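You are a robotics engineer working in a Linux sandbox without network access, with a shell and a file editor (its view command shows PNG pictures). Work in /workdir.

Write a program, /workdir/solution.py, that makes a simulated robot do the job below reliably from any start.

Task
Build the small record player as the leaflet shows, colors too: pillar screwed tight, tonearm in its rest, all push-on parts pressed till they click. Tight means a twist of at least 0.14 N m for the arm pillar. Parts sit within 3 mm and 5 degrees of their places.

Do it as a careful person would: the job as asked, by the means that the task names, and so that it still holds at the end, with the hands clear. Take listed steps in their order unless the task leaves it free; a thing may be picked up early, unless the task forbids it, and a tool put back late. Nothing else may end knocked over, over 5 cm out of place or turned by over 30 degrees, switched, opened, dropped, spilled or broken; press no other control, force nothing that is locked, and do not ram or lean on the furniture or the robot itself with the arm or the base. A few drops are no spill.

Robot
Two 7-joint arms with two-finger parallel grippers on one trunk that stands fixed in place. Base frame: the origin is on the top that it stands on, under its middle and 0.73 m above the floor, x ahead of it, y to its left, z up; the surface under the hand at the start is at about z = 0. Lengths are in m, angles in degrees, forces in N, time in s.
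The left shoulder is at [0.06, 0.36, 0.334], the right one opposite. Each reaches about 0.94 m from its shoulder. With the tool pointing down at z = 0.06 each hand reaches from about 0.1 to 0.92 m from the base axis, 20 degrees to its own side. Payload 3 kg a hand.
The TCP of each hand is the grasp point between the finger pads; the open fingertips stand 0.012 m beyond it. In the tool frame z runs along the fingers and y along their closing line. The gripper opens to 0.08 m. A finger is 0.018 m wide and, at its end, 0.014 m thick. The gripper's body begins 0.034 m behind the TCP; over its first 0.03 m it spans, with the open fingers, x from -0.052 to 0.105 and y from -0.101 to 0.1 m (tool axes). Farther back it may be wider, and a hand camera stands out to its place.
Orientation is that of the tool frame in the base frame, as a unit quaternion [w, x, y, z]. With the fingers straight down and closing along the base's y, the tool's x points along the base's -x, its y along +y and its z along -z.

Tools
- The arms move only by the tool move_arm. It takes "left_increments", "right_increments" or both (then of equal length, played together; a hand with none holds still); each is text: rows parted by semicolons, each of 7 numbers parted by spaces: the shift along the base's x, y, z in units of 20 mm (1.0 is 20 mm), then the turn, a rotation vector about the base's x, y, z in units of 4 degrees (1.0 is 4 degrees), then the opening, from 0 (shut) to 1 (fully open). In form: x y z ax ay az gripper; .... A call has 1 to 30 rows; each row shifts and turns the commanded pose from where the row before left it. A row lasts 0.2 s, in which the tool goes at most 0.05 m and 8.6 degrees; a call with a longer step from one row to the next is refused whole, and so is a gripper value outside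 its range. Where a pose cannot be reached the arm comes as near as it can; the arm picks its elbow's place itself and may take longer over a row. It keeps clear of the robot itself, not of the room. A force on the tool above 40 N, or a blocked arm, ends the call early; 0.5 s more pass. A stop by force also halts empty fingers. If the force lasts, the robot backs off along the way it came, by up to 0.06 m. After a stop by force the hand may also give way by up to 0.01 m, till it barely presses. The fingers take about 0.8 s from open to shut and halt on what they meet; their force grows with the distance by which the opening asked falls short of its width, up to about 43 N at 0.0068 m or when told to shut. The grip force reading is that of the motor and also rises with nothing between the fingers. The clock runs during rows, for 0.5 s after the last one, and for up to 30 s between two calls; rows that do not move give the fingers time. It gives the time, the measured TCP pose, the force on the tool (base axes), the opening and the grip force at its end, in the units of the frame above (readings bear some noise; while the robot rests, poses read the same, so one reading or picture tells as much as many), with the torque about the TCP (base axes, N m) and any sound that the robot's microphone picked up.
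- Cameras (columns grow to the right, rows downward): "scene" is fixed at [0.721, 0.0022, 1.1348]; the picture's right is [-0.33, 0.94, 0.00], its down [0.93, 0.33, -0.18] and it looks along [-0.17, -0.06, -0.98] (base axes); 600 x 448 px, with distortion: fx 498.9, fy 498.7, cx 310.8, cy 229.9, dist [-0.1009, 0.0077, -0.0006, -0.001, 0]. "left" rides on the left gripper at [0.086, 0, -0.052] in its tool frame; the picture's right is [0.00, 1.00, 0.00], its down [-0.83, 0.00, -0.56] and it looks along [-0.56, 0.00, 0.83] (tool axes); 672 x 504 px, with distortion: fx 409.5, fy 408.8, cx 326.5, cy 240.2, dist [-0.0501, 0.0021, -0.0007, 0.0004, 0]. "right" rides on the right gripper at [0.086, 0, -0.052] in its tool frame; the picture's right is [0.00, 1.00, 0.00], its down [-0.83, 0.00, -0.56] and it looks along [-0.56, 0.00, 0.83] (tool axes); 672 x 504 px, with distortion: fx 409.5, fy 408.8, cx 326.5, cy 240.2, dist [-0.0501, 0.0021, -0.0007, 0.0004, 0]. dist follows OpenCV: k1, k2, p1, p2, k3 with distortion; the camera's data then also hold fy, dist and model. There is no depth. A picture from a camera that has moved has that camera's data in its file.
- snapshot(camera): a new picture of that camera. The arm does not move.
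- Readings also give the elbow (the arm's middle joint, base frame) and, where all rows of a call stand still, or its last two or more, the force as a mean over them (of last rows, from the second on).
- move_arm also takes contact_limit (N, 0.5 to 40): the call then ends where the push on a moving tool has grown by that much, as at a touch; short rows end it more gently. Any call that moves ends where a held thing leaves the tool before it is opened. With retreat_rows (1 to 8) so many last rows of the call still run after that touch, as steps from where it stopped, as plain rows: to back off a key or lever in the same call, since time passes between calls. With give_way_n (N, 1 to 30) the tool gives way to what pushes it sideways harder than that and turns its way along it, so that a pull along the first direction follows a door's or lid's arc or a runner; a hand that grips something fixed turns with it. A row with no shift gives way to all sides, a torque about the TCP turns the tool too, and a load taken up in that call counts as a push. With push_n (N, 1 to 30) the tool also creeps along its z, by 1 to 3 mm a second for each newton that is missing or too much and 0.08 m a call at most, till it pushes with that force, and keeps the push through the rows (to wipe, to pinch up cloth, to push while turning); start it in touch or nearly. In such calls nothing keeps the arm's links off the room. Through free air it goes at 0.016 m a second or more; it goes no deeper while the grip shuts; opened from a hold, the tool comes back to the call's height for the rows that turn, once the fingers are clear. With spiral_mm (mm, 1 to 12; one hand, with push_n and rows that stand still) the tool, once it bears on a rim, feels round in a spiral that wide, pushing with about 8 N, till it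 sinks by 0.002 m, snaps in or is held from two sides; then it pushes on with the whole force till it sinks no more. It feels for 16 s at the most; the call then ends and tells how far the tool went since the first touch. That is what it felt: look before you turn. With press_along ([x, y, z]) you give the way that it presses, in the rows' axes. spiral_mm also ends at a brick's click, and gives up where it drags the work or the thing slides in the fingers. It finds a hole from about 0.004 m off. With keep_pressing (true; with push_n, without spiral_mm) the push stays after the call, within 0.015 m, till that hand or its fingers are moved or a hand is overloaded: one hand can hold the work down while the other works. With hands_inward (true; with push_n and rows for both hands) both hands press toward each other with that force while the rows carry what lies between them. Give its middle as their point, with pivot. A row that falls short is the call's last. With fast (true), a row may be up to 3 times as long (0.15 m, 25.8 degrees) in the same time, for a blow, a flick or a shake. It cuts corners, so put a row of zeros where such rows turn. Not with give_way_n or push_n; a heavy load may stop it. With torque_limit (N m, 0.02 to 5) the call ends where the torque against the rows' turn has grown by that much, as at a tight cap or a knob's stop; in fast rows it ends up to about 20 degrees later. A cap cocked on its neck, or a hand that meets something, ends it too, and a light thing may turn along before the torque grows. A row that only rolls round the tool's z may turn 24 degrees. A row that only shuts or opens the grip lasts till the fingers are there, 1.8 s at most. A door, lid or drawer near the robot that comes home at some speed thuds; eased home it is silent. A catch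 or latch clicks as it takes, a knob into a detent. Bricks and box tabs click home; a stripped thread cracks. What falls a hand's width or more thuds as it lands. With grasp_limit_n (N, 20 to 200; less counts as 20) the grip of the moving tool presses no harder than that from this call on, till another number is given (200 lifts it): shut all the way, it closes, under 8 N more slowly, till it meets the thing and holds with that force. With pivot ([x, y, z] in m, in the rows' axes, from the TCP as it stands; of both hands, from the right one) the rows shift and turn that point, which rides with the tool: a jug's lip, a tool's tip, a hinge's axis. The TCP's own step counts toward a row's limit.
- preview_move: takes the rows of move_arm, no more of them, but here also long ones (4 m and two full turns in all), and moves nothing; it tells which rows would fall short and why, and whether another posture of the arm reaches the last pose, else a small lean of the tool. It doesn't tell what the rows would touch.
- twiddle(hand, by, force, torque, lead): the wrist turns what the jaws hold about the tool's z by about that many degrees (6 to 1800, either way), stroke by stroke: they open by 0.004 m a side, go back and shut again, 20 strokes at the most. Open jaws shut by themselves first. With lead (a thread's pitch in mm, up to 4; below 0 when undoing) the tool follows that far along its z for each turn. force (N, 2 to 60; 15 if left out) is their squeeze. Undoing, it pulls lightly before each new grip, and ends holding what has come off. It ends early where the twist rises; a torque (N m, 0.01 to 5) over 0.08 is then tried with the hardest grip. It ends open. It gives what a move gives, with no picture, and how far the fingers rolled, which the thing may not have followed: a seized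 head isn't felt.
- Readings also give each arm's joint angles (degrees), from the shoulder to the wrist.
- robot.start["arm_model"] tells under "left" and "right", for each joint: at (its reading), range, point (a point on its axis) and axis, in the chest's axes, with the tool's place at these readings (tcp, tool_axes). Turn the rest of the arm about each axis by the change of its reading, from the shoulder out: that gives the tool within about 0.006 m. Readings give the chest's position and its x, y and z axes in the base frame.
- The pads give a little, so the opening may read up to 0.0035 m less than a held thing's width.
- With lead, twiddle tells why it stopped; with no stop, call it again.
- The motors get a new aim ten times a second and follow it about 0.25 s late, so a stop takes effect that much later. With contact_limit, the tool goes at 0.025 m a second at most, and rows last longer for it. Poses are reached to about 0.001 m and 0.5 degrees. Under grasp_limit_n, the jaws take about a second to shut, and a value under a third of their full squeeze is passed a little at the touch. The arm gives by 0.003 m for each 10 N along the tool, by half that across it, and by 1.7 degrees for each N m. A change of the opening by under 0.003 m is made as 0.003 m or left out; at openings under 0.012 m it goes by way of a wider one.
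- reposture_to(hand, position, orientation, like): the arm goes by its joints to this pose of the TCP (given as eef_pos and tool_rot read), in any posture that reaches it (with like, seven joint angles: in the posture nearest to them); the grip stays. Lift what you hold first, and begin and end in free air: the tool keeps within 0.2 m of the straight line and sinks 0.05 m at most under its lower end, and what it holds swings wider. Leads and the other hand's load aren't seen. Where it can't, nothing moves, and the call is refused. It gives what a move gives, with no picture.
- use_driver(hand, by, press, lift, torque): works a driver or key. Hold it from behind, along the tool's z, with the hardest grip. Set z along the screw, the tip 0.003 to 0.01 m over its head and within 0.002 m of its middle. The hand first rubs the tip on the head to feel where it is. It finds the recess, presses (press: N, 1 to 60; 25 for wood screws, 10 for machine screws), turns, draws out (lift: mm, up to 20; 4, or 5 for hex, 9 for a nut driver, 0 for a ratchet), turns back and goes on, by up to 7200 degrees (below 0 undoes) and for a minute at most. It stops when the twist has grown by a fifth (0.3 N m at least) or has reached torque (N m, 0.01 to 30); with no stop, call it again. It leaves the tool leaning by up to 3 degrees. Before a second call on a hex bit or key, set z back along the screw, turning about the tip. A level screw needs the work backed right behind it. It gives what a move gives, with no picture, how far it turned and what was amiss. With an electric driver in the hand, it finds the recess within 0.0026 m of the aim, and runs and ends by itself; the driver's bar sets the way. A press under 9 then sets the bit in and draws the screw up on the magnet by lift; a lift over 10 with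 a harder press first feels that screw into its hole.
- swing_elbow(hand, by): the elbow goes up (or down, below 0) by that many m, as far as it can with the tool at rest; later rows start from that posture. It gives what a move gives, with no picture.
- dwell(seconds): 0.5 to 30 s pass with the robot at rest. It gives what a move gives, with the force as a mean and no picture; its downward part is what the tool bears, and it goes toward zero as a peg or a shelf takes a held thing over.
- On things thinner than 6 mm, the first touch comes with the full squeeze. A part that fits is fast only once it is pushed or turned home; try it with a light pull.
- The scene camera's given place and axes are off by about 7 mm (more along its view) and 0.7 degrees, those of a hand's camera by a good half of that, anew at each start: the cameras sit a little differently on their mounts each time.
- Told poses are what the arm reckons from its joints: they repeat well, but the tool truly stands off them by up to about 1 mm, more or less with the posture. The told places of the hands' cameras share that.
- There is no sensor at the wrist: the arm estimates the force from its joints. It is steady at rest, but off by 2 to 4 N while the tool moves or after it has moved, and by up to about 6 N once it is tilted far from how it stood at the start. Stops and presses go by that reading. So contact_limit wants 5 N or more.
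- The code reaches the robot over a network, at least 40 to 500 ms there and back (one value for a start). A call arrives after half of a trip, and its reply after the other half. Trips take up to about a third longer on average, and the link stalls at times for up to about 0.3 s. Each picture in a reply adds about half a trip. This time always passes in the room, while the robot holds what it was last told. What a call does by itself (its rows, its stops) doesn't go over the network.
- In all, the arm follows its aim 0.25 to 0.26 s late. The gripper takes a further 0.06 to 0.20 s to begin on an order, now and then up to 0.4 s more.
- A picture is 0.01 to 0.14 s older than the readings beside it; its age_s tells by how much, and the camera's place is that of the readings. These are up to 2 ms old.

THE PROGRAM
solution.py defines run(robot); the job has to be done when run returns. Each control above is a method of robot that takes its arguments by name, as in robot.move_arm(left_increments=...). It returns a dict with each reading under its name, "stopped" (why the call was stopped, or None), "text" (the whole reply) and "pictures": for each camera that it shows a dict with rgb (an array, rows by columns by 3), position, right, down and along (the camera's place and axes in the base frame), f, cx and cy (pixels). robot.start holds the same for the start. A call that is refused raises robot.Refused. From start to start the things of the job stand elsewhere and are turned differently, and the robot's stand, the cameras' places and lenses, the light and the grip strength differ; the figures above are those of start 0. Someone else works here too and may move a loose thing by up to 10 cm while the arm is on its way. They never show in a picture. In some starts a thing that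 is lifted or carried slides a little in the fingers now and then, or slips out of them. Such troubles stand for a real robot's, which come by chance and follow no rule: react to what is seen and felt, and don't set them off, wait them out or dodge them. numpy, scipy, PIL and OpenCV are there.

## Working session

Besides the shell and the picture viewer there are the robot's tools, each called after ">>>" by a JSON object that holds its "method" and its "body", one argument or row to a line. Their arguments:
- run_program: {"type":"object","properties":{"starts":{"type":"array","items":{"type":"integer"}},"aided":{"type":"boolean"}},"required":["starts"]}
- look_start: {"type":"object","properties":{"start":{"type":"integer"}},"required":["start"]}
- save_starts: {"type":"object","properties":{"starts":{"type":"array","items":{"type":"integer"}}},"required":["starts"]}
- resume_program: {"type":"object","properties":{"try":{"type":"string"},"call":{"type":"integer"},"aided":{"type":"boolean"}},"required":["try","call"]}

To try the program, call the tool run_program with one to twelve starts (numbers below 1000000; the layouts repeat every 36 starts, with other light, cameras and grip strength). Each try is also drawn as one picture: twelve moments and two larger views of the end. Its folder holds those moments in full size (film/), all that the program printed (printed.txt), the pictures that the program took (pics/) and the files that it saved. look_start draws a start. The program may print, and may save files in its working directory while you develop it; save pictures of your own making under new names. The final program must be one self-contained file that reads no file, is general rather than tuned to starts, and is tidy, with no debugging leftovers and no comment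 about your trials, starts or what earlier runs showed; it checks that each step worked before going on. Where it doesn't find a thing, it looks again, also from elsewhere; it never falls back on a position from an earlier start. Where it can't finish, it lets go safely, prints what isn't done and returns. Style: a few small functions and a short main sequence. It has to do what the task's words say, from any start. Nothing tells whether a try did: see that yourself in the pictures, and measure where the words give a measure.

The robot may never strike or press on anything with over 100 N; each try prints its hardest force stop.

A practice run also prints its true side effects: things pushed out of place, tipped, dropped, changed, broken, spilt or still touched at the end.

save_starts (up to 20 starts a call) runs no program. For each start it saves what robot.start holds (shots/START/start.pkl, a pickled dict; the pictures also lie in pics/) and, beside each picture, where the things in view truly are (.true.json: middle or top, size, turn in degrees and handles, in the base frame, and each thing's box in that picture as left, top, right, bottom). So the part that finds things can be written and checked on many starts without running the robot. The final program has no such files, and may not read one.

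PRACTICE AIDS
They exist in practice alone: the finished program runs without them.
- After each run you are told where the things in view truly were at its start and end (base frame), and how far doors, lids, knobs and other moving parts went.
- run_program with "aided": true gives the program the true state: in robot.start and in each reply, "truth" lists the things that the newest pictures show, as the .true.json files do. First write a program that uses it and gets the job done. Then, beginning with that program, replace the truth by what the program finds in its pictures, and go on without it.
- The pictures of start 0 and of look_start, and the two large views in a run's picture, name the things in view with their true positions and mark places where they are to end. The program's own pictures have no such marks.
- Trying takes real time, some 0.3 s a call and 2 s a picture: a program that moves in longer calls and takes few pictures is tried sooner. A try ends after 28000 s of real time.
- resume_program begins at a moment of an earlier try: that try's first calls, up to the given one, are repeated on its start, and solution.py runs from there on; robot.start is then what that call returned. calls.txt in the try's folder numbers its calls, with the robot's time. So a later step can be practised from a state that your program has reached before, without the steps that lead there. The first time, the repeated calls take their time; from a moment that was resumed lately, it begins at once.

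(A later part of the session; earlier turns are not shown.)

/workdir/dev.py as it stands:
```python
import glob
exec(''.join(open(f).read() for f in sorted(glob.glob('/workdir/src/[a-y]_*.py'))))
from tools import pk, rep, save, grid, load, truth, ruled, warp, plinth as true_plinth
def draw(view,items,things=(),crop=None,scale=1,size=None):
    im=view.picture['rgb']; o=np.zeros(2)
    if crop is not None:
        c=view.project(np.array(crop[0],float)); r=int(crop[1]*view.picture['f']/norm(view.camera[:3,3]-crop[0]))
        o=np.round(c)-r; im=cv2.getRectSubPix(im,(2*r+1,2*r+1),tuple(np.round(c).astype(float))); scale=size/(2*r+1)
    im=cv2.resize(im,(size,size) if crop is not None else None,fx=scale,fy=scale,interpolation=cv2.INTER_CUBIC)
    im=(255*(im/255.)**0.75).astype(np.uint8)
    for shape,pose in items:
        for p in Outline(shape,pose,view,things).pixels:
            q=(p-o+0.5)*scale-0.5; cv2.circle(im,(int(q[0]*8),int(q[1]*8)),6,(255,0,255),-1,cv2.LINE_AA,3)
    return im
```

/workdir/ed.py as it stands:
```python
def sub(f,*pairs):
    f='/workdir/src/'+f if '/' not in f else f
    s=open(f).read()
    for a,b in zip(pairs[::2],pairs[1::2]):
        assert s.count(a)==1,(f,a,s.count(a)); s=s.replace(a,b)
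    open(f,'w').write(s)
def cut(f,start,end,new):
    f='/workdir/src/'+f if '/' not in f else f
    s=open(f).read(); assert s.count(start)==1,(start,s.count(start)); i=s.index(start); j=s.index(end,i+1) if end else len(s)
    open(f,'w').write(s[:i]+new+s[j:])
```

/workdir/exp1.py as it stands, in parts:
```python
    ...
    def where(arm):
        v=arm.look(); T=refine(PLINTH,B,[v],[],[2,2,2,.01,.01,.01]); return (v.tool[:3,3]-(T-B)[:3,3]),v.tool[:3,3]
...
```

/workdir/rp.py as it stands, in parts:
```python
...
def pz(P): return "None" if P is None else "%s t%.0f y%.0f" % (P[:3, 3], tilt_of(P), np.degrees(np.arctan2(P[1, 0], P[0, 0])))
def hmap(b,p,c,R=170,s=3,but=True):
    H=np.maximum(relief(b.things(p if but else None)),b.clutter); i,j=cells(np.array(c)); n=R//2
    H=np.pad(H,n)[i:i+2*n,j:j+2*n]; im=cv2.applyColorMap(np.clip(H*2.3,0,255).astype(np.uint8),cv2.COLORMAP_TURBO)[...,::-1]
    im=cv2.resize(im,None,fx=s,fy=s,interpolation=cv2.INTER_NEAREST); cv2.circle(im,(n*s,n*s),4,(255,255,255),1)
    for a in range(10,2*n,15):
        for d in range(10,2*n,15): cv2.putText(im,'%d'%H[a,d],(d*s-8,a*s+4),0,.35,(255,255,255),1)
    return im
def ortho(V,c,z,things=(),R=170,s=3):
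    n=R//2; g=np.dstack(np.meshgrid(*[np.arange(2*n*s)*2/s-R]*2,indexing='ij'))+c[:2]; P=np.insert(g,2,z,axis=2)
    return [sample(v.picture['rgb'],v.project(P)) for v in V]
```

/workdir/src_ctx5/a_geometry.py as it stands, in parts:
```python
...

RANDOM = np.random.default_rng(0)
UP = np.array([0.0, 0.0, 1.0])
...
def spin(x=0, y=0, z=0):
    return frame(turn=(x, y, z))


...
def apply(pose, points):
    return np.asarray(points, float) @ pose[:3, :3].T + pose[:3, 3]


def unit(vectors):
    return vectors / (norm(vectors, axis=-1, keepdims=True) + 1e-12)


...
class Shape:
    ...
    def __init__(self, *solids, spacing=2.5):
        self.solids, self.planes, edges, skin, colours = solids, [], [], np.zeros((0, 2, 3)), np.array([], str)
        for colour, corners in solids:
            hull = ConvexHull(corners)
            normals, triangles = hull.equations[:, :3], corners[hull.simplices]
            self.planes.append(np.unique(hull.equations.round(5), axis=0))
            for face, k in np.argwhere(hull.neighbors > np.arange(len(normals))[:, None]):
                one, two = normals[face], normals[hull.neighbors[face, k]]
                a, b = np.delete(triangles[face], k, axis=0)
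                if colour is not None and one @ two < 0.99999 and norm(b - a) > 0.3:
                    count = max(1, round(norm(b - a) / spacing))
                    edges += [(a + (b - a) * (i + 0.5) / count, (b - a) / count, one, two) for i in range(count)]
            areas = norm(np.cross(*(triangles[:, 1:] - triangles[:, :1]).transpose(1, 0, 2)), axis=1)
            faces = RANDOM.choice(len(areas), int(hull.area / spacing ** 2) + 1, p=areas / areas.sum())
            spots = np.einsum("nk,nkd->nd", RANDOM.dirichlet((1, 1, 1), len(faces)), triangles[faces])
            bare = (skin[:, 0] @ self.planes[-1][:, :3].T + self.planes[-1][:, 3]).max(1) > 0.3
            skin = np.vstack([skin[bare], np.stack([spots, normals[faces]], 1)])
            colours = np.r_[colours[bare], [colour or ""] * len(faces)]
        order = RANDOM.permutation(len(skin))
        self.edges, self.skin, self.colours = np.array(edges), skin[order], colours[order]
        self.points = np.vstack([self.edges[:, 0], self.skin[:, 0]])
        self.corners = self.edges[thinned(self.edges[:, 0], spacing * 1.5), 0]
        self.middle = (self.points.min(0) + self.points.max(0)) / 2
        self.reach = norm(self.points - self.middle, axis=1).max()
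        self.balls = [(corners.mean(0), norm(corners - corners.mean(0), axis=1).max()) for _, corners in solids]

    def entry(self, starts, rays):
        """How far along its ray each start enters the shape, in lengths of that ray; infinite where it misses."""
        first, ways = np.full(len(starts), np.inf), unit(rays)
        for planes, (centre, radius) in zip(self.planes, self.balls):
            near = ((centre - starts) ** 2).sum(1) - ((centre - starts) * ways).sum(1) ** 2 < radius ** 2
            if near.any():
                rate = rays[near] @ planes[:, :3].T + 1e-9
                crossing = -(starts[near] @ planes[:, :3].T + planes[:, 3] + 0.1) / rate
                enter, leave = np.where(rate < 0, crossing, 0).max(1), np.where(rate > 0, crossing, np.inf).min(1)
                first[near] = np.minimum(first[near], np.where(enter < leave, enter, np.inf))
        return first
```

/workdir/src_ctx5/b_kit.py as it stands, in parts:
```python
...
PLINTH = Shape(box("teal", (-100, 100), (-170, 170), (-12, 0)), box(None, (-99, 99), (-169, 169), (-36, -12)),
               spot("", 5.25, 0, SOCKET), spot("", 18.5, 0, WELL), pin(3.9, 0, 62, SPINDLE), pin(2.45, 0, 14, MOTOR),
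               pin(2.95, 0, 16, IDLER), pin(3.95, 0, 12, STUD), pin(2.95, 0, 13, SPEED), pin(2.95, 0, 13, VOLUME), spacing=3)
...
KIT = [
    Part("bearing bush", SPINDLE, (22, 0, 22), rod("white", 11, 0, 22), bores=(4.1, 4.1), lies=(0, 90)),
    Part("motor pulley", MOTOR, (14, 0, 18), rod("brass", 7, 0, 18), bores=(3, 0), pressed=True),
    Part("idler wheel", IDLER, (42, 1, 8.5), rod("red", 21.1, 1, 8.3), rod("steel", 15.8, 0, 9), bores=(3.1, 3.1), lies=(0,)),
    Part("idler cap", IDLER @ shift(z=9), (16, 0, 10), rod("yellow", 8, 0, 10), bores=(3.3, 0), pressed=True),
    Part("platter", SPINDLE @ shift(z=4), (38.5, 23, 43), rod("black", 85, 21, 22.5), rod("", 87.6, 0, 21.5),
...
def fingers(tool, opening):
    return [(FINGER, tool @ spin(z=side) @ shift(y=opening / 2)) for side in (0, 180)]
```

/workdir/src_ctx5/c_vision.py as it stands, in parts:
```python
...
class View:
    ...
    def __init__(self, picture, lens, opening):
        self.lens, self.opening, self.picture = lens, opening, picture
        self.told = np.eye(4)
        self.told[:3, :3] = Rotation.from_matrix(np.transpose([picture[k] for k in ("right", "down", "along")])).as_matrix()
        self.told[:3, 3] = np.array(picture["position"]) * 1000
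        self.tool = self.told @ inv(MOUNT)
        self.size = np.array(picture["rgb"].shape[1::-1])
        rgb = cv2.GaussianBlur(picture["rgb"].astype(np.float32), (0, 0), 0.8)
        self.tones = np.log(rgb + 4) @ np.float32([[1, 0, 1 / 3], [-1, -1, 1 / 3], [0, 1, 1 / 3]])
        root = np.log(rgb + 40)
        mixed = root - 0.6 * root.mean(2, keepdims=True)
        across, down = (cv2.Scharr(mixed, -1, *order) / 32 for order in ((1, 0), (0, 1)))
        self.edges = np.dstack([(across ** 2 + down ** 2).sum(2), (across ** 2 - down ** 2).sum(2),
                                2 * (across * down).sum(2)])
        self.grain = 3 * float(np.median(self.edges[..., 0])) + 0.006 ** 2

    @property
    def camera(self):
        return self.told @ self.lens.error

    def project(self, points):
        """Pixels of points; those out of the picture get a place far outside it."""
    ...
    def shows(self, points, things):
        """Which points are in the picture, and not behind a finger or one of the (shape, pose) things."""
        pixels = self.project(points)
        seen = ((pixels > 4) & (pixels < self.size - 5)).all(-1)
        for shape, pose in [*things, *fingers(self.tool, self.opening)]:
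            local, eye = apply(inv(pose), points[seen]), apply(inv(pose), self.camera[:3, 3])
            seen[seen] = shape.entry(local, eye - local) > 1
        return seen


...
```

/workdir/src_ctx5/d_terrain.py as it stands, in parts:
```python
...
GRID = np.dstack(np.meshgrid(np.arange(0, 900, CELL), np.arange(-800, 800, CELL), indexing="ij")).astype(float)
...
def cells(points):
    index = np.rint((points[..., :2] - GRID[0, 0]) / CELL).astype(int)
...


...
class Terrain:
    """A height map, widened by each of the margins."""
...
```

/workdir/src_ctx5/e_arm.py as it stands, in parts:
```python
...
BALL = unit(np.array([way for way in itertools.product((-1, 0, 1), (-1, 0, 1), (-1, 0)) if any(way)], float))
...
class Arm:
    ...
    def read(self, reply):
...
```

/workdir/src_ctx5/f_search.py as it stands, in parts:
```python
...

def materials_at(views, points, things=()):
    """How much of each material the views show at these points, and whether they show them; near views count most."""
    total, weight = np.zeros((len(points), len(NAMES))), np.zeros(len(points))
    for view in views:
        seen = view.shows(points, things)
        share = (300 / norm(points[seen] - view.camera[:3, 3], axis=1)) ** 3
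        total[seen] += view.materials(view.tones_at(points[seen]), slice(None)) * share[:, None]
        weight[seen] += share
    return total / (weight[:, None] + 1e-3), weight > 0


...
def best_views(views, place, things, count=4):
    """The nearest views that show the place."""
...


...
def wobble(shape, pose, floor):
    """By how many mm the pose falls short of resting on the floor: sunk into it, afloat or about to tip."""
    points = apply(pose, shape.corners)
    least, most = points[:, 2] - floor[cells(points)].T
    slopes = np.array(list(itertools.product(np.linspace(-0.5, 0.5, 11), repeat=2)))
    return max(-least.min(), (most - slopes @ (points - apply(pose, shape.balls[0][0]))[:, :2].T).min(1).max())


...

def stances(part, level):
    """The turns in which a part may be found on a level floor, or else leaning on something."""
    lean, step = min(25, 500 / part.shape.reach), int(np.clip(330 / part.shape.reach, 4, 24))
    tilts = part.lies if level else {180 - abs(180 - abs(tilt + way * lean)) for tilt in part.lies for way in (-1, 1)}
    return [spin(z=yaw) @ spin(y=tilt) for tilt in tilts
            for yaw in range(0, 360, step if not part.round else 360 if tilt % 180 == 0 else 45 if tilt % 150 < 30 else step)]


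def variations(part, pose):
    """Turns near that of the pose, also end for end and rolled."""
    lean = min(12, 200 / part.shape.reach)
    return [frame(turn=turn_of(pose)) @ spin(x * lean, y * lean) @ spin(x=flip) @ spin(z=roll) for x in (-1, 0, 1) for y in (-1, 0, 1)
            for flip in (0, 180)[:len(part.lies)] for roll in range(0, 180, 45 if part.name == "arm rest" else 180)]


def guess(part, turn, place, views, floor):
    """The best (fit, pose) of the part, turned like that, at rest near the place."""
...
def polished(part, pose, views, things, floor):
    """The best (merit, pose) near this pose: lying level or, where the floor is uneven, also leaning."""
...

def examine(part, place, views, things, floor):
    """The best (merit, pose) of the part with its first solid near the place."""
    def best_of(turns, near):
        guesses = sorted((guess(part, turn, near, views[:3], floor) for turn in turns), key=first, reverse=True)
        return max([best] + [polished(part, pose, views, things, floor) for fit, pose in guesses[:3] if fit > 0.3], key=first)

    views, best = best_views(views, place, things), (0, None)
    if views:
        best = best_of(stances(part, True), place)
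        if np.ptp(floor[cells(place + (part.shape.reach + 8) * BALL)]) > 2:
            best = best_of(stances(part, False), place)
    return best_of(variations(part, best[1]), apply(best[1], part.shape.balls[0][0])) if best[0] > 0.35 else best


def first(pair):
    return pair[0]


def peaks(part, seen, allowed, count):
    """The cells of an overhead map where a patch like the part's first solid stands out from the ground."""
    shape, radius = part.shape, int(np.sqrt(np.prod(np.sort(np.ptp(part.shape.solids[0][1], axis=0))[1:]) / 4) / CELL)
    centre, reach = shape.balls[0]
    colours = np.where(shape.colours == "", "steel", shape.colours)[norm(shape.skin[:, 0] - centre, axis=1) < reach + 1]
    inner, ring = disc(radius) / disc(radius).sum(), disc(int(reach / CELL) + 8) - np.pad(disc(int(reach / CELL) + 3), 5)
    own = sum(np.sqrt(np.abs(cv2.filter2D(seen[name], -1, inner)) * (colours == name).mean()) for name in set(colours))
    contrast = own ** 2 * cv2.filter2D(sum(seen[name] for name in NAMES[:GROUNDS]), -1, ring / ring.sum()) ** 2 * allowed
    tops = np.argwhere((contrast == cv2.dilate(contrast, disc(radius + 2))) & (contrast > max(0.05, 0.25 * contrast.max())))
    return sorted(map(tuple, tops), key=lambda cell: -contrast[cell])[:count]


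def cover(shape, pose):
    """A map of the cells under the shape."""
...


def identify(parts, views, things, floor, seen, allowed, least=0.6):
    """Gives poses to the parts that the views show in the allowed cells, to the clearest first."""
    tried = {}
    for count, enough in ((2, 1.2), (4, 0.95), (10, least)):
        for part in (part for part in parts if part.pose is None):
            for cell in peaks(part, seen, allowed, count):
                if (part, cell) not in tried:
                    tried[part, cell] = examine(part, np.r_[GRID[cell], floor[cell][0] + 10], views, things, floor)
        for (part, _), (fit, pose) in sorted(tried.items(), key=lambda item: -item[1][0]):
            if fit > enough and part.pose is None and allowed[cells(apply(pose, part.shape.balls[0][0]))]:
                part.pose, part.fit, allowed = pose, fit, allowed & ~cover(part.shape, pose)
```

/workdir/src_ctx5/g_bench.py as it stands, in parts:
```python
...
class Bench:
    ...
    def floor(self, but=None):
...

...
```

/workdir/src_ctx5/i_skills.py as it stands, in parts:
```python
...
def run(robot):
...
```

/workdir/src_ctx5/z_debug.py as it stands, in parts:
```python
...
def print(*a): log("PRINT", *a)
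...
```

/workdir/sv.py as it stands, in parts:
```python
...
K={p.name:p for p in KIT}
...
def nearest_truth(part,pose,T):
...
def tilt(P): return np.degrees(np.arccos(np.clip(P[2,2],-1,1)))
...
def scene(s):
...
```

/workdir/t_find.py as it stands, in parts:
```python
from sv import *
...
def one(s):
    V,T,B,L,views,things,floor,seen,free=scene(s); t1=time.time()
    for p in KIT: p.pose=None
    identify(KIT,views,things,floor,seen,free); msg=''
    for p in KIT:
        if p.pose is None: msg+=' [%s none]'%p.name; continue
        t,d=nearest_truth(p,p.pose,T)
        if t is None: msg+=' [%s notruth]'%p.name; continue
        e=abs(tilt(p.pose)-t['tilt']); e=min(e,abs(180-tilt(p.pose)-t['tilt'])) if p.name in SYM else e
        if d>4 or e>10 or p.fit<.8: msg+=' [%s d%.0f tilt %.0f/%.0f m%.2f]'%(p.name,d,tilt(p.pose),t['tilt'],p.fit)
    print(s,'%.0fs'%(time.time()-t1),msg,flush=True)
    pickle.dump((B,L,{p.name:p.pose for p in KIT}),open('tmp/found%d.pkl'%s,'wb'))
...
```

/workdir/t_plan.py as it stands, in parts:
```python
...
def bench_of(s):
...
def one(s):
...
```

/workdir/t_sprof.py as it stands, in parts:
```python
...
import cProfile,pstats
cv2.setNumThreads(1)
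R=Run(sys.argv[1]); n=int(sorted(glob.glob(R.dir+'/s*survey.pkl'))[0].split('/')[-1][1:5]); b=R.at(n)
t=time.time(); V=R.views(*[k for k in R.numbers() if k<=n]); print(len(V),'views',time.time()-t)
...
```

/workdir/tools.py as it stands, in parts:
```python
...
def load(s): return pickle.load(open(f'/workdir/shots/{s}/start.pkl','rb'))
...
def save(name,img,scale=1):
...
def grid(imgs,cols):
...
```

View /workdir/tmp/a.png

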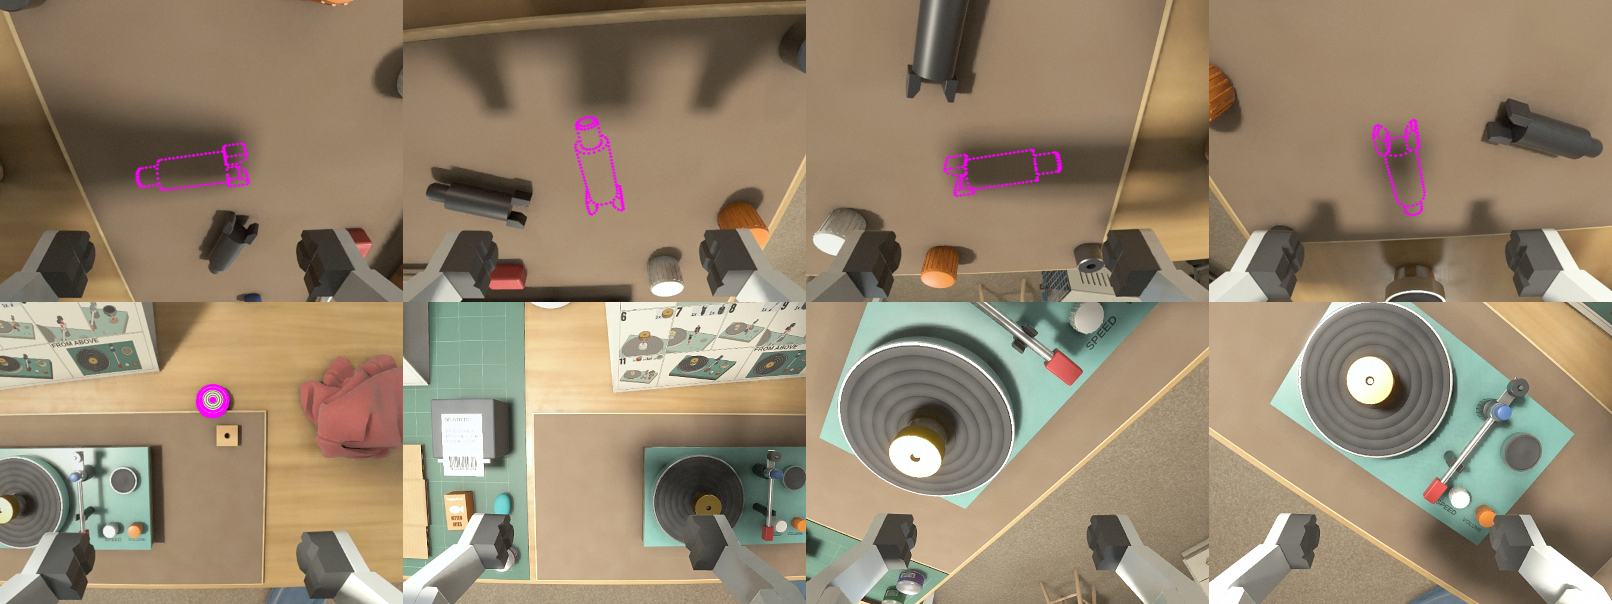

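```bash
cd /workdir && export OMP_NUM_THREADS=1 OPENBLAS_NUM_THREADS=1 && cat > t1.py <<'EOF'
from ed import *
sub('a_geometry.py','''RANDOM = np''','''cv2.setNumThreads(1)
RANDOM = np''')
sub('c_vision.py','''        self.grain = 3 * float(np.median(self.edges[..., 0])) + 0.006 ** 2
''','''        self.grain = 3 * float(np.median(self.edges[..., 0])) + 0.006 ** 2
        self.fingers = [(shape, pose, self.frame_of(apply(pose, shape.corners))) for shape, pose in fingers(self.tool, opening)]

    def frame_of(self, points):
        pixels = self.project(points)
        return pixels.min(0) - 25, pixels.max(0) + 25
''','''        for shape, pose in [*things, *fingers(self.tool, self.opening)]:
            local, eye = apply(inv(pose), points[seen]), apply(inv(pose), self.camera[:3, 3])
            seen[seen] = shape.entry(local, eye - local) > 1
''','''        near = [(shape, pose) for shape, pose, (low, high) in self.fingers if ((pixels > low) & (pixels < high)).all(-1).any()]
        for shape, pose in [*things, *near]:
            local = apply(inv(pose), np.vstack([points[seen], self.camera[:3, 3]]))
            seen[seen] = shape.entry(local[:-1], local[-1] - local[:-1]) > 1
''')
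cut('a_geometry.py','        first, ways = np.full','        return first','''        first = np.full(len(starts), np.inf)
        to_centres = self.centres[:, None] - starts
        passing = (to_centres ** 2).sum(2) - (to_centres * unit(rays)).sum(2) ** 2 < self.radii[:, None] ** 2
        for planes, near in zip(self.planes, passing):
            if near.any():
                rate = rays[near] @ planes[:, :3].T + 1e-9
                crossing = -(starts[near] @ planes[:, :3].T + planes[:, 3] + 0.1) / rate
                enter, leave = np.where(rate < 0, crossing, 0).max(1), np.where(rate > 0, crossing, np.inf).min(1)
                first[near] = np.minimum(first[near], np.where(enter < leave, enter, np.inf))
''')
sub('a_geometry.py','''        self.balls = [(corners.mean(0), norm(corners - corners.mean(0), axis=1).max()) for _, corners in solids]
''','''        self.centres = np.array([corners.mean(0) for _, corners in solids])
        self.radii = np.array([norm(corners - corners.mean(0), axis=1).max() for _, corners in solids])
''')
import glob
for f in glob.glob('src/*.py'):
    s=open(f).read(); s=s.replace('.balls[0][0]','.centres[0]').replace('centre, reach = shape.balls[0]','centre, reach = shape.centres[0], shape.radii[0]'); open(f,'w').write(s)
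cut('f_search.py','def stances(','def variations(','''def stances(part, tilts):
    """The turns with these tilts in which the part looks different."""
    step = int(np.clip(330 / part.shape.reach, 4, 24))
    return [spin(z=yaw) @ spin(y=tilt) for tilt in tilts
            for yaw in range(0, 360, step if not part.round else 360 if tilt % 180 == 0 else 45 if tilt % 150 < 30 else step)]


''')
cut('f_search.py','def examine(','def first(','''def examine(part, place, views, things, floor, known=None):
    """The best (merit, pose) of the part with its first solid near the place; likely turns are tried first."""
    def best_of(turns, near):
        guesses = sorted((guess(part, turn, near, views[:3], floor) for turn in turns), key=first, reverse=True)
        return max([best] + [polished(part, pose, views, things, floor) for fit, pose in guesses[:3] if fit > 0.3], key=first)

    views, best, lean = best_views(views, place, things), (0, None), min(25, 500 / part.shape.reach)
    uneven = np.ptp(floor[cells(place + (part.shape.reach + 8) * BALL)]) > 2
    groups = [variations(part, known) if known is not None else [], stances(part, [tilt for tilt in part.lies if tilt % 180 == 0]),
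              stances(part, [tilt for tilt in part.lies if tilt % 180]),
              stances(part, {180 - abs(180 - abs(tilt + way * lean)) for tilt in part.lies for way in (-1, 1) if uneven})]
    for turns in groups if views else ():
        best = best_of(turns, place) if best[0] < CLEAR else best
    return best_of(variations(part, best[1]), apply(best[1], part.shape.centres[0])) if 0.45 < best[0] < CLEAR else best


''')
cut('f_search.py','def identify(',None,'''def identify(parts, views, things, floor, seen, allowed, least=0.6):
    """Gives poses to the parts that the views show in the allowed cells, to the clearest first."""
    tried = {}
    for count, enough in ((1, CLEAR), (2, 1.1), (4, 0.95), (8, least)):
        for part in (part for part in parts if part.pose is None):
            for cell in peaks(part, seen, allowed, count):
                if (part, cell) not in tried:
                    tried[part, cell] = examine(part, np.r_[GRID[cell], floor[cell][0] + 10], views, things, floor)
        for (part, _), (fit, pose) in sorted(tried.items(), key=lambda item: -item[1][0]):
            if fit > max(enough, least) and part.pose is None and allowed[cells(apply(pose, part.shape.centres[0]))]:
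                part.pose, part.fit, allowed = pose, fit, allowed & ~cover(part.shape, pose)
''')
sub('f_search.py','def materials_at(','CLEAR = 1.25\n\n\ndef materials_at(')
EOF
python t1.py && grep -n "balls" src/* *.py | head; python t_sprof.py 014_start76 | cut -c1-150 | grep -v '^$'
```

```text
solution.py:108:        self.balls = [(corners.mean(0), norm(corners - corners.mean(0), axis=1).max()) for _, corners in solids]
solution.py:113:        for planes, (centre, radius) in zip(self.planes, self.balls):
solution.py:149:        return apply(self.pose, self.shape.balls[0][0])
solution.py:674:    return max(-least.min(), (most - slopes @ (points - apply(pose, shape.balls[0][0]))[:, :2].T).min(1).max())
solution.py:701:    pose = shift(*place) @ turn @ shift(*-shape.balls[0][0])
solution.py:713:    return nudged(pose, np.r_[0, 0, 0, lean * unit(np.cross(UP, pose[:3, 2] + (1e-6, 0, 0)))], apply(pose, part.shape.balls[0][0]))
solution.py:738:    return best_of(variations(part, best[1]), apply(best[1], part.shape.balls[0][0])) if best[0] > 0.35 else best
solution.py:748:    centre, reach = shape.balls[0]
solution.py:772:            if fit > enough and part.pose is None and allowed[cells(apply(pose, part.shape.balls[0][0]))]:
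solution.py:960:    turns = [spin(y=90) @ spin(z=roll + side) @ shift(*-part.shape.balls[0][0]) for side in (90, -90)]
18 views 0.7484407424926758
Fri Jan  1 22:46:39 2027    tmp/prof
         12849327 function calls in 35.179 seconds
   Ordered by: cumulative time
   List reduced from 271 to 28 due to restriction <28>
   ncalls  tottime  percall  cumtime  percall filename:lineno(function)
        1    0.000    0.000   35.179   35.179 {built-in method builtins.exec}
        1    0.000    0.000   35.178   35.178 <string>:1(<module>)
        1    0.000    0.000   35.178   35.178 /workdir/t_sprof.py:8(go)
        1    0.009    0.009   32.322   32.322 <string>:882(search)
        1    0.002    0.002   29.003   29.003 <string>:776(identify)
       28    0.002    0.000   27.412    0.979 <string>:738(examine)
      103    0.001    0.000   27.098    0.263 <string>:740(best_of)
    13112    0.011    0.000   16.624    0.001 {built-in method builtins.sorted}
     1966    0.007    0.000   16.612    0.008 <string>:741(<genexpr>)
     1863    1.304    0.001   16.605    0.009 <string>:708(guess)
    23790    1.757    0.000   15.193    0.001 <string>:299(shows)
      165    0.003    0.000   10.483    0.064 <string>:727(polished)
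      270    0.003    0.000   10.433    0.039 <string>:729(fitted)
     2133    1.026    0.000   10.015    0.005 <string>:651(edge_fit)
    10727    0.916    0.000    9.159    0.001 <string>:313(__init__)
    51620    3.930    0.000    8.914    0.000 <string>:112(entry)
      270    0.157    0.001    6.984    0.026 <string>:353(refine)
       10    0.253    0.025    5.999    0.600 <string>:590(materials_at)
   741699    5.884    0.000    5.884    0.000 {method 'reduce' of 'numpy.ufunc' objects}
    77528    2.029    0.000    5.514    0.000 <string>:271(project)
     2133    0.491    0.000    5.330    0.002 <string>:637(colour_fit)
      270    0.004    0.000    3.381    0.013 <string>:689(merit)
        1    0.001    0.001    3.246    3.246 <string>:601(overhead)
   159351    0.084    0.000    2.810    0.000 {method 'sum' of 'numpy.ndarray' objects}
    44740    0.256    0.000    2.806    0.000 <string>:236(sample)
        1    0.016    0.016    2.794    2.794 <string>:607(clutter_heights)
     2133    0.230    0.000    2.199    0.001 <string>:662(bore_fit)
bearing bush 1.37 [ 642.44 -159.42    8.58] t0 y1 [ 642.44 -159.42    8.58] t0 y1
motor pulley 1.11 [ 719.83 -276.3    15.13] t90 y157 [ 719.83 -276.3    15.13] t90 y157
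idler wheel 1.51 [674.09 -25.94   8.04] t0 y-0 [674.09 -25.94   8.04] t0 y-0
idler cap 1.05 [ 444.07 -409.49   10.94] t162 y90 [ 444.07 -409.49   10.94] t162 y90
platter 1.64 [ 452.41 -275.73    8.01] t0 y3 [ 452.41 -275.67    8.75] t0 y8
record weight 1.50 [ 674.35 -382.35    8.18] t0 y-1 [ 674.37 -382.36    8.16] t0 y-4
arm rest 1.07 [328.66 338.12  16.27] t89 y97 [328.66 338.12  16.27] t89 y97
arm pillar 1.26 [733.31 319.32  20.99] t90 y172 [733.31 319.32  20.99] t90 y172
tonearm 1.33 [406.6 247.3   8. ] t0 y1 [406.6 247.3   8. ] t0 y1
counterweight 1.30 [562.67 434.53  -0.55] t0 y-0 [562.67 434.53  -0.55] t0 y-0
pivot cap 1.37 [631.64 256.31   7.77] t0 y-3 [631.76 256.39   8.96] t0 y-5
speaker 1.48 [446.07 305.51   8.26] t0 y-1 [446.07 305.51   8.25] t0 y-1
orange knob 1.44 [714.86 202.01   8.22] t0 y-3 [714.7  202.21   9.08] t0 y-1
white knob 1.33 [649.65 131.06   8.65] t0 y4 [649.63 130.99   8.7 ] t0 y6
grille 1.35 [492.16 411.49   5.39] t12 y0 [492.16 411.49   5.39] t12 y0
```

```bash
cd /workdir && export OMP_NUM_THREADS=1 OPENBLAS_NUM_THREADS=1 && cat > t1.py <<'EOF'
from ed import *
sub('/workdir/t_find.py',"    print(s,'%.0fs'%(time.time()-t1),msg,flush=True)","""    t2=time.time()
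    for a,c in (('bearing bush','white knob'),('white knob','bearing bush')):
        if K[c].pose is not None: msg+=' x%.2f/%.2f'%(examine(K[a],K[c].centre,views,things,floor)[0],K[c].fit)
    print(s,'%.0fs'%(t2-t1),msg,flush=True)""")
EOF
python t1.py; mkdir -p tmp/old; cp tmp/found*.pkl tmp/old/; timeout 575 python t_find.py > tmp/find.txt 2>&1; sort -n tmp/find.txt
```

```text
36 30s  x0.97/1.47 x1.11/1.22
37 27s  x0.84/1.39 x1.29/1.42
38 34s  [speaker d880 tilt 0/62 m0.72] x0.96/1.42 x1.29/1.43
39 31s  x0.84/1.29 x1.30/1.49
40 31s  x0.91/1.39 x1.26/1.31
41 34s  x0.92/1.35 x1.23/1.39
42 28s  x0.90/1.39 x1.32/1.38
43 29s  x0.84/1.28 x1.23/1.36
44 21s  x1.00/1.50 x1.37/1.51
45 23s  x0.96/1.43 x1.32/1.46
46 25s  x0.80/1.25 x0.84/0.94
47 21s  x0.92/1.40 x1.29/1.41
48 27s  x0.98/1.45 x1.16/1.30
49 26s  x0.96/1.43 x1.29/1.43
50 39s  x0.92/1.35 x1.22/1.34
51 21s  x0.88/1.38 x1.16/1.34
52 29s  x0.92/1.44 x1.34/1.49
53 22s  x0.97/1.45 x1.37/1.55
54 36s  x0.94/1.47 x1.38/1.55
55 32s  [arm rest d0 tilt 71/72 m0.77] x0.90/1.37 x1.36/1.46
56 17s  x0.94/1.40 x1.20/1.33
57 40s  x0.90/1.37 x1.22/1.38
58 21s  x0.99/1.43 x1.41/1.53
59 28s  x0.88/1.33 x1.13/1.28
60 31s  x0.80/1.29 x0.94/1.10
61 16s  x0.93/1.32 x1.25/1.38
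62 21s  x0.94/1.35 x1.26/1.43
63 23s  x0.97/1.41 x1.26/1.39
64 30s  x0.93/1.37 x1.07/1.21
65 27s  [idler cap d2 tilt 32/47 m1.07] [arm rest d779 tilt 1/73 m0.65] x0.95/1.45 x1.19/1.34
66 27s  x0.86/1.33 x1.35/1.47
68 36s  [arm rest d1 tilt 87/87 m0.77] x0.75/1.24 x1.17/1.30
69 27s  x0.82/1.26 x1.23/1.39
70 25s  x0.91/1.40 x1.30/1.42
71 26s  [motor pulley d3 tilt 34/81 m1.05] x0.83/1.27 x1.31/1.45
```

```bash
cd /workdir && export OMP_NUM_THREADS=1 OPENBLAS_NUM_THREADS=1 && rm -f tmp/*.png; cat > t2.py <<'EOF'
from sv import *
ims=[]
for s,name in ((38,'speaker'),(65,'arm rest'),(71,'motor pulley'),(65,'idler cap')):
    V,T,B,L,views,things,floor,seen,free=scene(s); p=K[name]
    old=pickle.load(open('tmp/old/found%d.pkl'%s,'rb'))[2][name]; new=pickle.load(open('tmp/found%d.pkl'%s,'rb'))[2][name]
    t,_=nearest_truth(p,new,T); c=np.array(t['centre'])*1000
    print(s,name,t['centre'],t['tilt'],t['yaw'],'old',None if old is None else (old[:3,3],tilt(old)),'peaks',[GRID[k] for k in peaks(p,seen,free,10)])
    m,P=examine(p,np.r_[c[:2],floor[cells(c)][0]+10],views,things,floor); print('  at truth',m,P[:3,3],tilt(P))
    vs=best_views(views,c,things)
    ims+=[draw(v,[(p.shape,P)],crop=(c,70),size=300) for v in (vs+vs)[:4]]
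save('a.png',grid(ims,4))
EOF
python t2.py
```

```text
38 speaker [0.384, 0.42, 0.021] 62 22.0 old (array([385.61, 407.7 ,  15.03]), np.float64(62.00085135222479)) peaks [array([ 676., -112.]), array([426., 338.]), array([488., 260.]), array([ 672., -578.]), array([ 652., -458.]), array([ 278., -498.]), array([ 508., -238.]), array([ 416., -458.]), array([376., 424.]), array([ 456., -288.])]
  at truth 1.0956562234080287 [385.53 407.74  14.98] 62.00086427071367
65 arm rest [0.331, 0.359, 0.012] 73 82.0 old (array([305.51, 367.65,   3.4 ]), np.float64(72.25613405260205)) peaks [array([680., 544.]), array([658., 104.]), array([348., 352.]), array([572., 508.]), array([ 428., -408.]), array([ 634., -398.])]
  at truth 0.8739675135421396 [305.49 367.7    3.3 ] 71.99123156659861
71 motor pulley [0.595, -0.411, 0.008] 81 139.0 old (array([ 595.54, -417.91,    6.13]), np.float64(57.628224250106506)) peaks [array([ 592., -406.]), array([ 654., -156.]), array([702.,  58.]), array([608., 208.]), array([674., -24.]), array([ 552., -578.]), array([ 498., -402.]), array([ 704., -580.]), array([ 522., -404.]), array([646.,  -6.])]
  at truth 1.0742638122096424 [ 595.33 -417.7     6.39] 58.15998272501394
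65 idler cap [0.715, -0.357, 0.009] 47 -8.0 old (array([ 718.24, -358.4 ,    4.81]), np.float64(41.53206203831178)) peaks [array([ 710., -354.]), array([ 710., -388.]), array([ 714., -556.]), array([ 710., -460.]), array([ 712., -496.]), array([708.,  24.]), array([ 532., -350.]), array([ 474., -354.]), array([740.,  32.])]
  at truth 1.0594972611983149 [ 718.17 -358.35    3.7 ] 35.61126840162904
```

View /workdir/tmp/a.png

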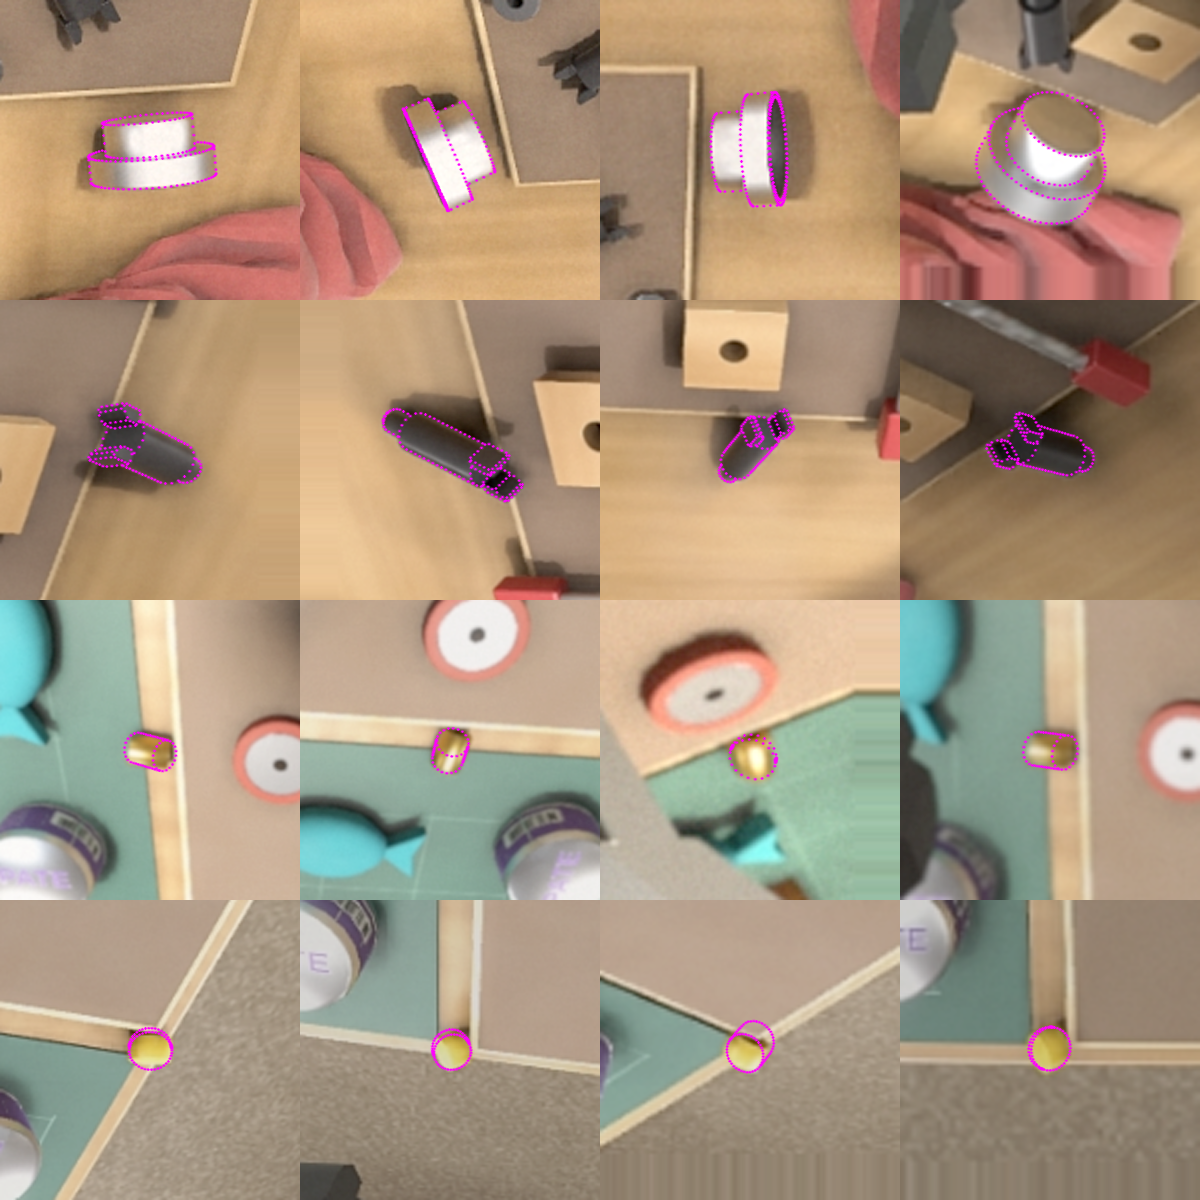

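```bash
cd /workdir && export OMP_NUM_THREADS=1 OPENBLAS_NUM_THREADS=1 && cat > t1.py <<'EOF'
from ed import *
sub('f_search.py','(8, least)','(12, least)','if 0.45 < best[0] < CLEAR','if 0.35 < best[0] < CLEAR')
EOF
python t1.py; cp tmp/old/found*.pkl tmp/; rm -f tmp/clut*.pkl; timeout 575 python t_plan.py > tmp/plan.txt 2>&1; sort -n tmp/plan.txt | cut -c1-330
```

```text
36 90s  [pulley 90: r_11>11 r22,22 w7 r|36>54 r22,22 w5] [cap 0: r|24>24 r0,22 w4] [rest 89: l_11>6 r2,8 w5 l|36>53 r14,12 w7] [pillar 89: r|41>48 r6,12 w8]
37 89s  [pulley 162: NONE] [platter 4: r|7>6 r22,22 w9] [rest 109: l_24>35 r2,12 w6 l|30>60 r22,12 w7] [pillar 89: r_20>0 r8,14 w4 r|48>42 r12,22 w8]
38 101s  [pulley 89: r|17>71 r2,6 w7] [rest 89: NONE] [pillar 90: r_0>0 r12,22 w8 l|48>42 r12,22 w8] [speaker 62: l_39>6 r6,22 w7 l|54>36 r6,12 w7]
39 90s  [pulley 89: r|11>77 r0,6 w7] [rest 87: l_10>6 r2,14 w5 l|36>54 r14,12 w8] [pillar 89: l|19>77 r2,2 w4]
40 78s  [pulley 90: r|18>71 r12,6 w7] [cap 164: NONE] [rest 89: l|47>41 r2,6 w5] [pillar 89: l|41>48 r12,12 w8]
41 104s  [pulley 89: r|41>48 r0,2 w4] [rest 90: l_11>6 r2,12 w5 r|36>54 r12,22 w7] [pillar 90: l|12>77 r2,6 w8]
42 104s  [pulley 89: r|47>42 r6,12 w4] [rest 89: l|29>60 r12,12 w7] [pillar 89: l|29>59 r12,8 w8]
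43 96s  [pulley 90: r_6>6 r22,22 w7 r|53>36 r22,22 w5] [rest 90: l_11>11 r6,6 w6 l|42>48 r12,22 w7] [pillar 90: l|12>77 r6,6 w8]
44 100s  [pulley 89: r_0>0 r0,22 w-0 l|36>54 r22,22 w5] [rest 89: NONE] [pillar 89: l|26>71 r6,12 w5]
45 103s  [pulley 89: r_24>24 r12,12 w5 r|54>36 r22,22 w5] [rest 89: l|47>42 r2,2 w7] [pillar 90: l|12>77 r2,6 w8]
```

```bash
cd /workdir && export OMP_NUM_THREADS=1 OPENBLAS_NUM_THREADS=1 && rm -f tmp/*.png; cat > t2.py <<'EOF'
from t_plan import *
from rp import hmap,ortho,pz
ims=[]
for s,name in ((37,'motor pulley'),(38,'arm rest'),(40,'idler cap'),(44,'arm rest')):
    b=bench_of(s); p=K[name]; V,T,B,L,views,*_=scene(s)
    for q in KIT[:KIT.index(p)]: q.built,q.pose=True,b.poses[PLINTH]@q.seat
    print(s,name,pz(p.pose),p.pose[:3,2],'plinth',b.poses[PLINTH][:3,3])
    vs=best_views(views,p.centre,list(b.poses.items()))
    ims+=[hmap(b,p,p.centre,150,3)]+ortho(vs[:2],p.centre,8,R=150,s=3)
save('a.png',grid(ims,3))
EOF
python t2.py
```

```text
37 motor pulley [ 656.74 -508.76   18.43] t162 y138 [ 0.13 -0.28 -0.95] plinth [ 515.9  -100.63   44.31]
38 arm rest [442.55 314.98  17.16] t90 y-151 [-0.51  0.86  0.  ] plinth [516.1   -0.21  45.18]
40 idler cap [ 443.17 -410.13   11.34] t165 y90 [-0.05 -0.26 -0.97] plinth [515.95  -0.55  45.38]
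44 arm rest [368.48 408.49  17.35] t90 y-6 [-0.1  -0.99  0.  ] plinth [516.36  50.16  44.65]
```

View /workdir/tmp/a.png

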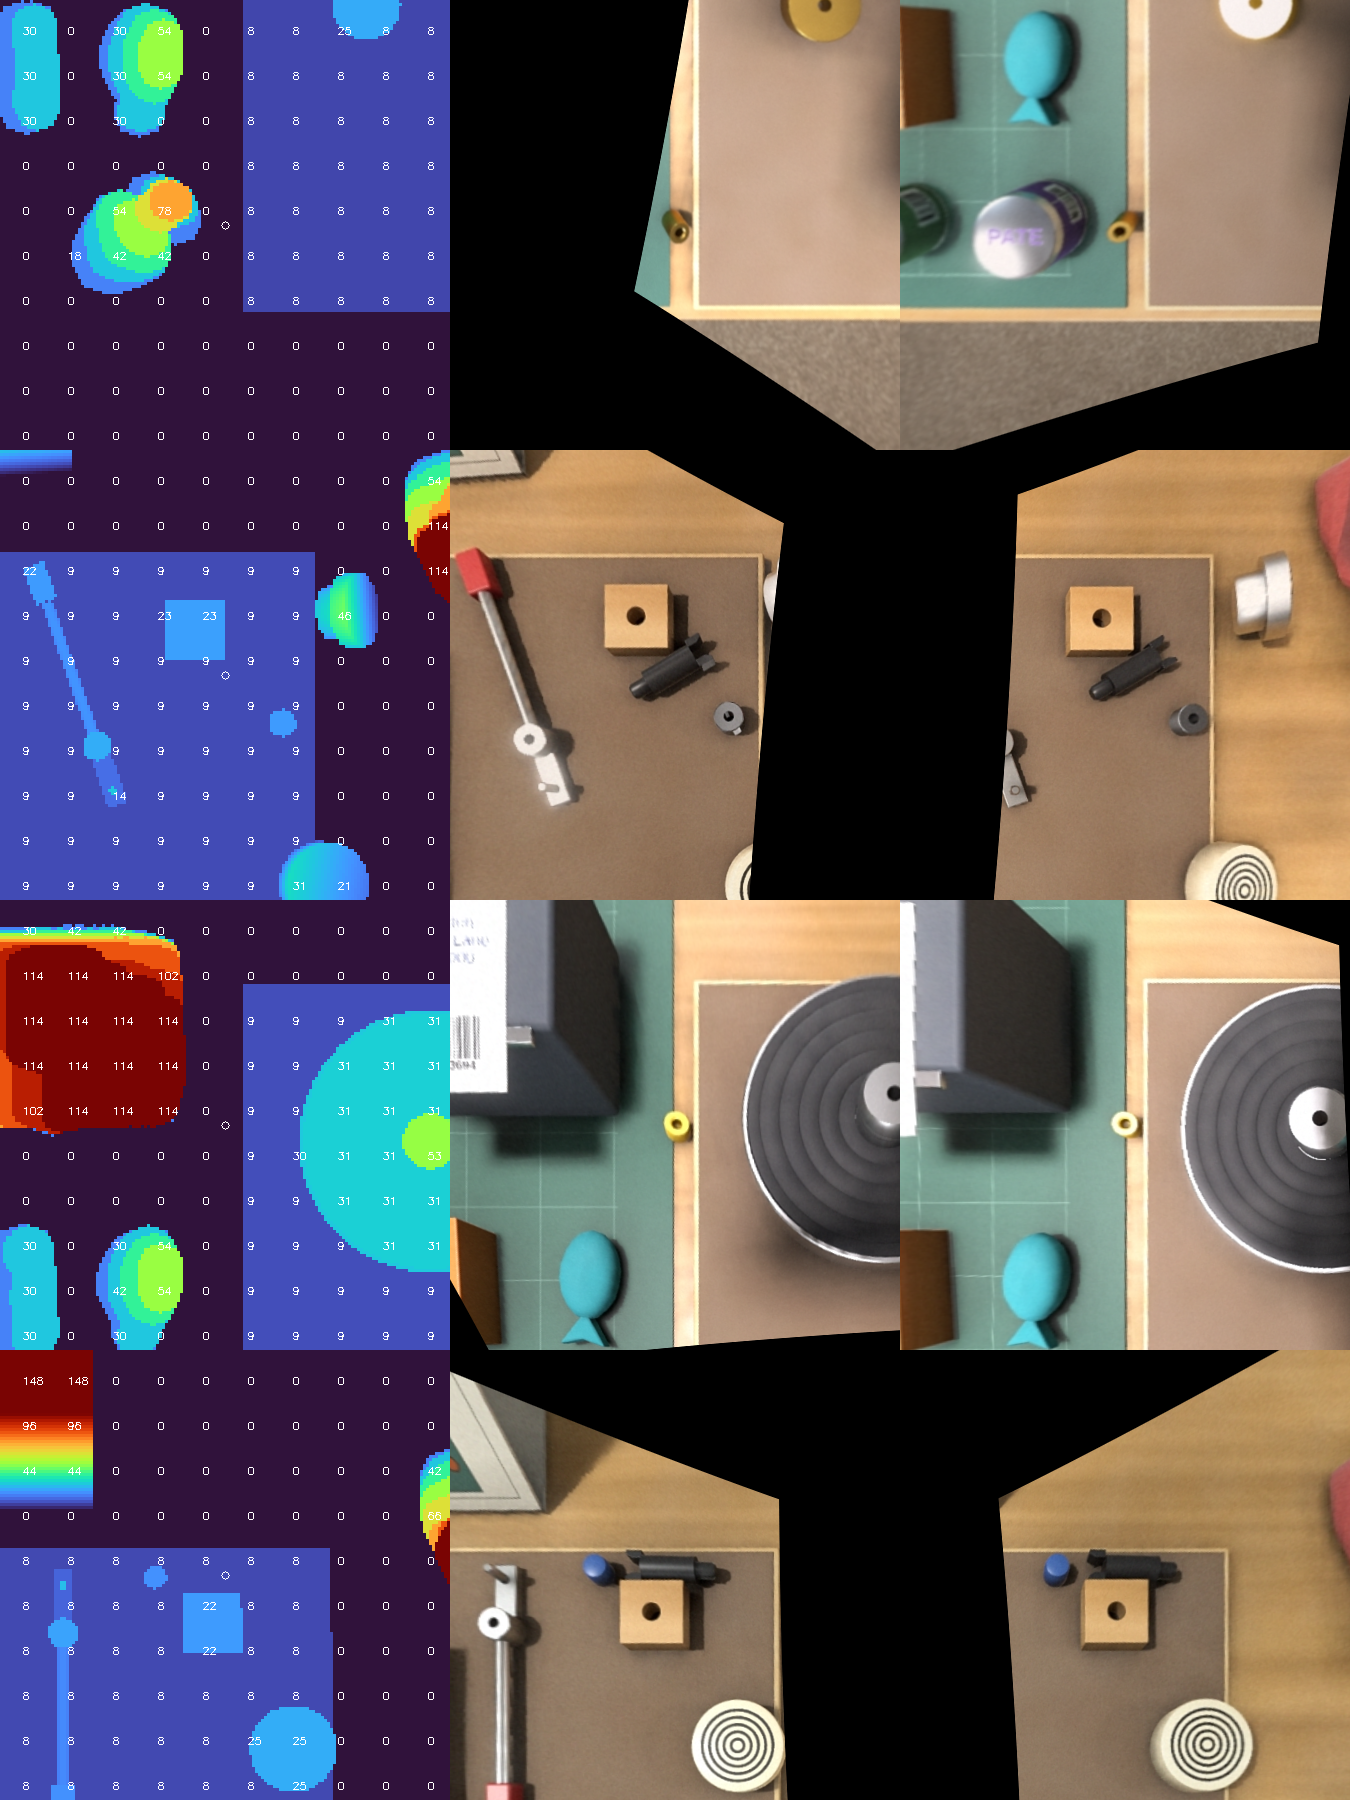

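```bash
cd /workdir && export OMP_NUM_THREADS=1 OPENBLAS_NUM_THREADS=1 && cat > t2.py <<'EOF'
from t_plan import *
import cProfile,pstats,t_plan
b=bench_of(42); t_plan.bench_of=lambda s:b
print(len(Terrain.BODY),len(Terrain.TIP))
cProfile.run('one(42)','tmp/prof'); pstats.Stats('tmp/prof').sort_stats('cumtime').print_stats(32)
EOF
python t2.py | cut -c1-130 | grep -v '^$'; python - <<'EOF'
from tools import *
import json
m=load(0)['arm_model']['left']; print({k:np.round(v,3).tolist() for k,v in m.items()})
EOF
```

```text
2012 317
42 151s  [pulley 89: r|47>42 r6,12 w4] [rest 89: l|29>60 r12,12 w7] [pillar 89: l|29>59 r12,8 w8]
Fri Jan  1 23:10:58 2027    tmp/prof
         137260067 function calls (137259689 primitive calls) in 151.200 seconds
   Ordered by: cumulative time
   List reduced from 190 to 32 due to restriction <32>
   ncalls  tottime  percall  cumtime  percall filename:lineno(function)
        1    0.000    0.000  151.205  151.205 {built-in method builtins.exec}
        1    0.000    0.000  151.205  151.205 <string>:1(<module>)
        1    0.004    0.004  151.205  151.205 /workdir/t_plan.py:11(one)
       18    0.018    0.001  149.889    8.327 <string>:1007(plan_for)
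       21    2.683    0.128  144.141    6.864 <string>:979(best_plan)
   268749    1.062    0.000  135.008    0.001 <string>:983(once)
    10129    0.019    0.000  129.480    0.013 <string>:988(reached)
    10122    0.019    0.000  129.332    0.013 <string>:989(<lambda>)
    10122    0.290    0.000  129.313    0.013 <string>:497(reaching)
    37975    9.983    0.000  125.770    0.003 <string>:475(posture)
   343268   18.293    0.000   54.373    0.000 <string>:464(chain)
  2490818    6.507    0.000   27.420    0.000 <string>:19(frame)
   338070    6.928    0.000   24.909    0.000 <string>:34(turn_of)
    21412    0.025    0.000   16.218    0.001 {built-in method builtins.any}
    43173    0.051    0.000   16.205    0.000 <string>:502(<genexpr>)
    43173    0.127    0.000   16.157    0.000 <string>:489(column)
  2490818   14.792    0.000   14.792    0.000 {Rodrigues}
  2488778    7.296    0.000    7.756    0.000 <string>:42(apply)
    33424    0.113    0.000    7.744    0.000 <string>:920(ease)
    25615    0.493    0.000    7.501    0.000 <string>:419(hand_room)
    48978    2.917    0.000    6.897    0.000 <string>:414(room)
  1636496    5.005    0.000    5.005    0.000 {method 'reduce' of 'numpy.ufunc' objects}
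  File "<stdin>", line 3, in <module>
    return _wrapfunc(a, 'round', decimals=decimals, out=out)
    return _wrapit(obj, method, *args, **kwds)
    result = getattr(arr, method)(*args, **kwds)
numpy._core._exceptions._UFuncOutputCastingError: Cannot cast ufunc 'multiply' output from dtype('float64') to dtype('bool') with casting rule 'same_kind'
```

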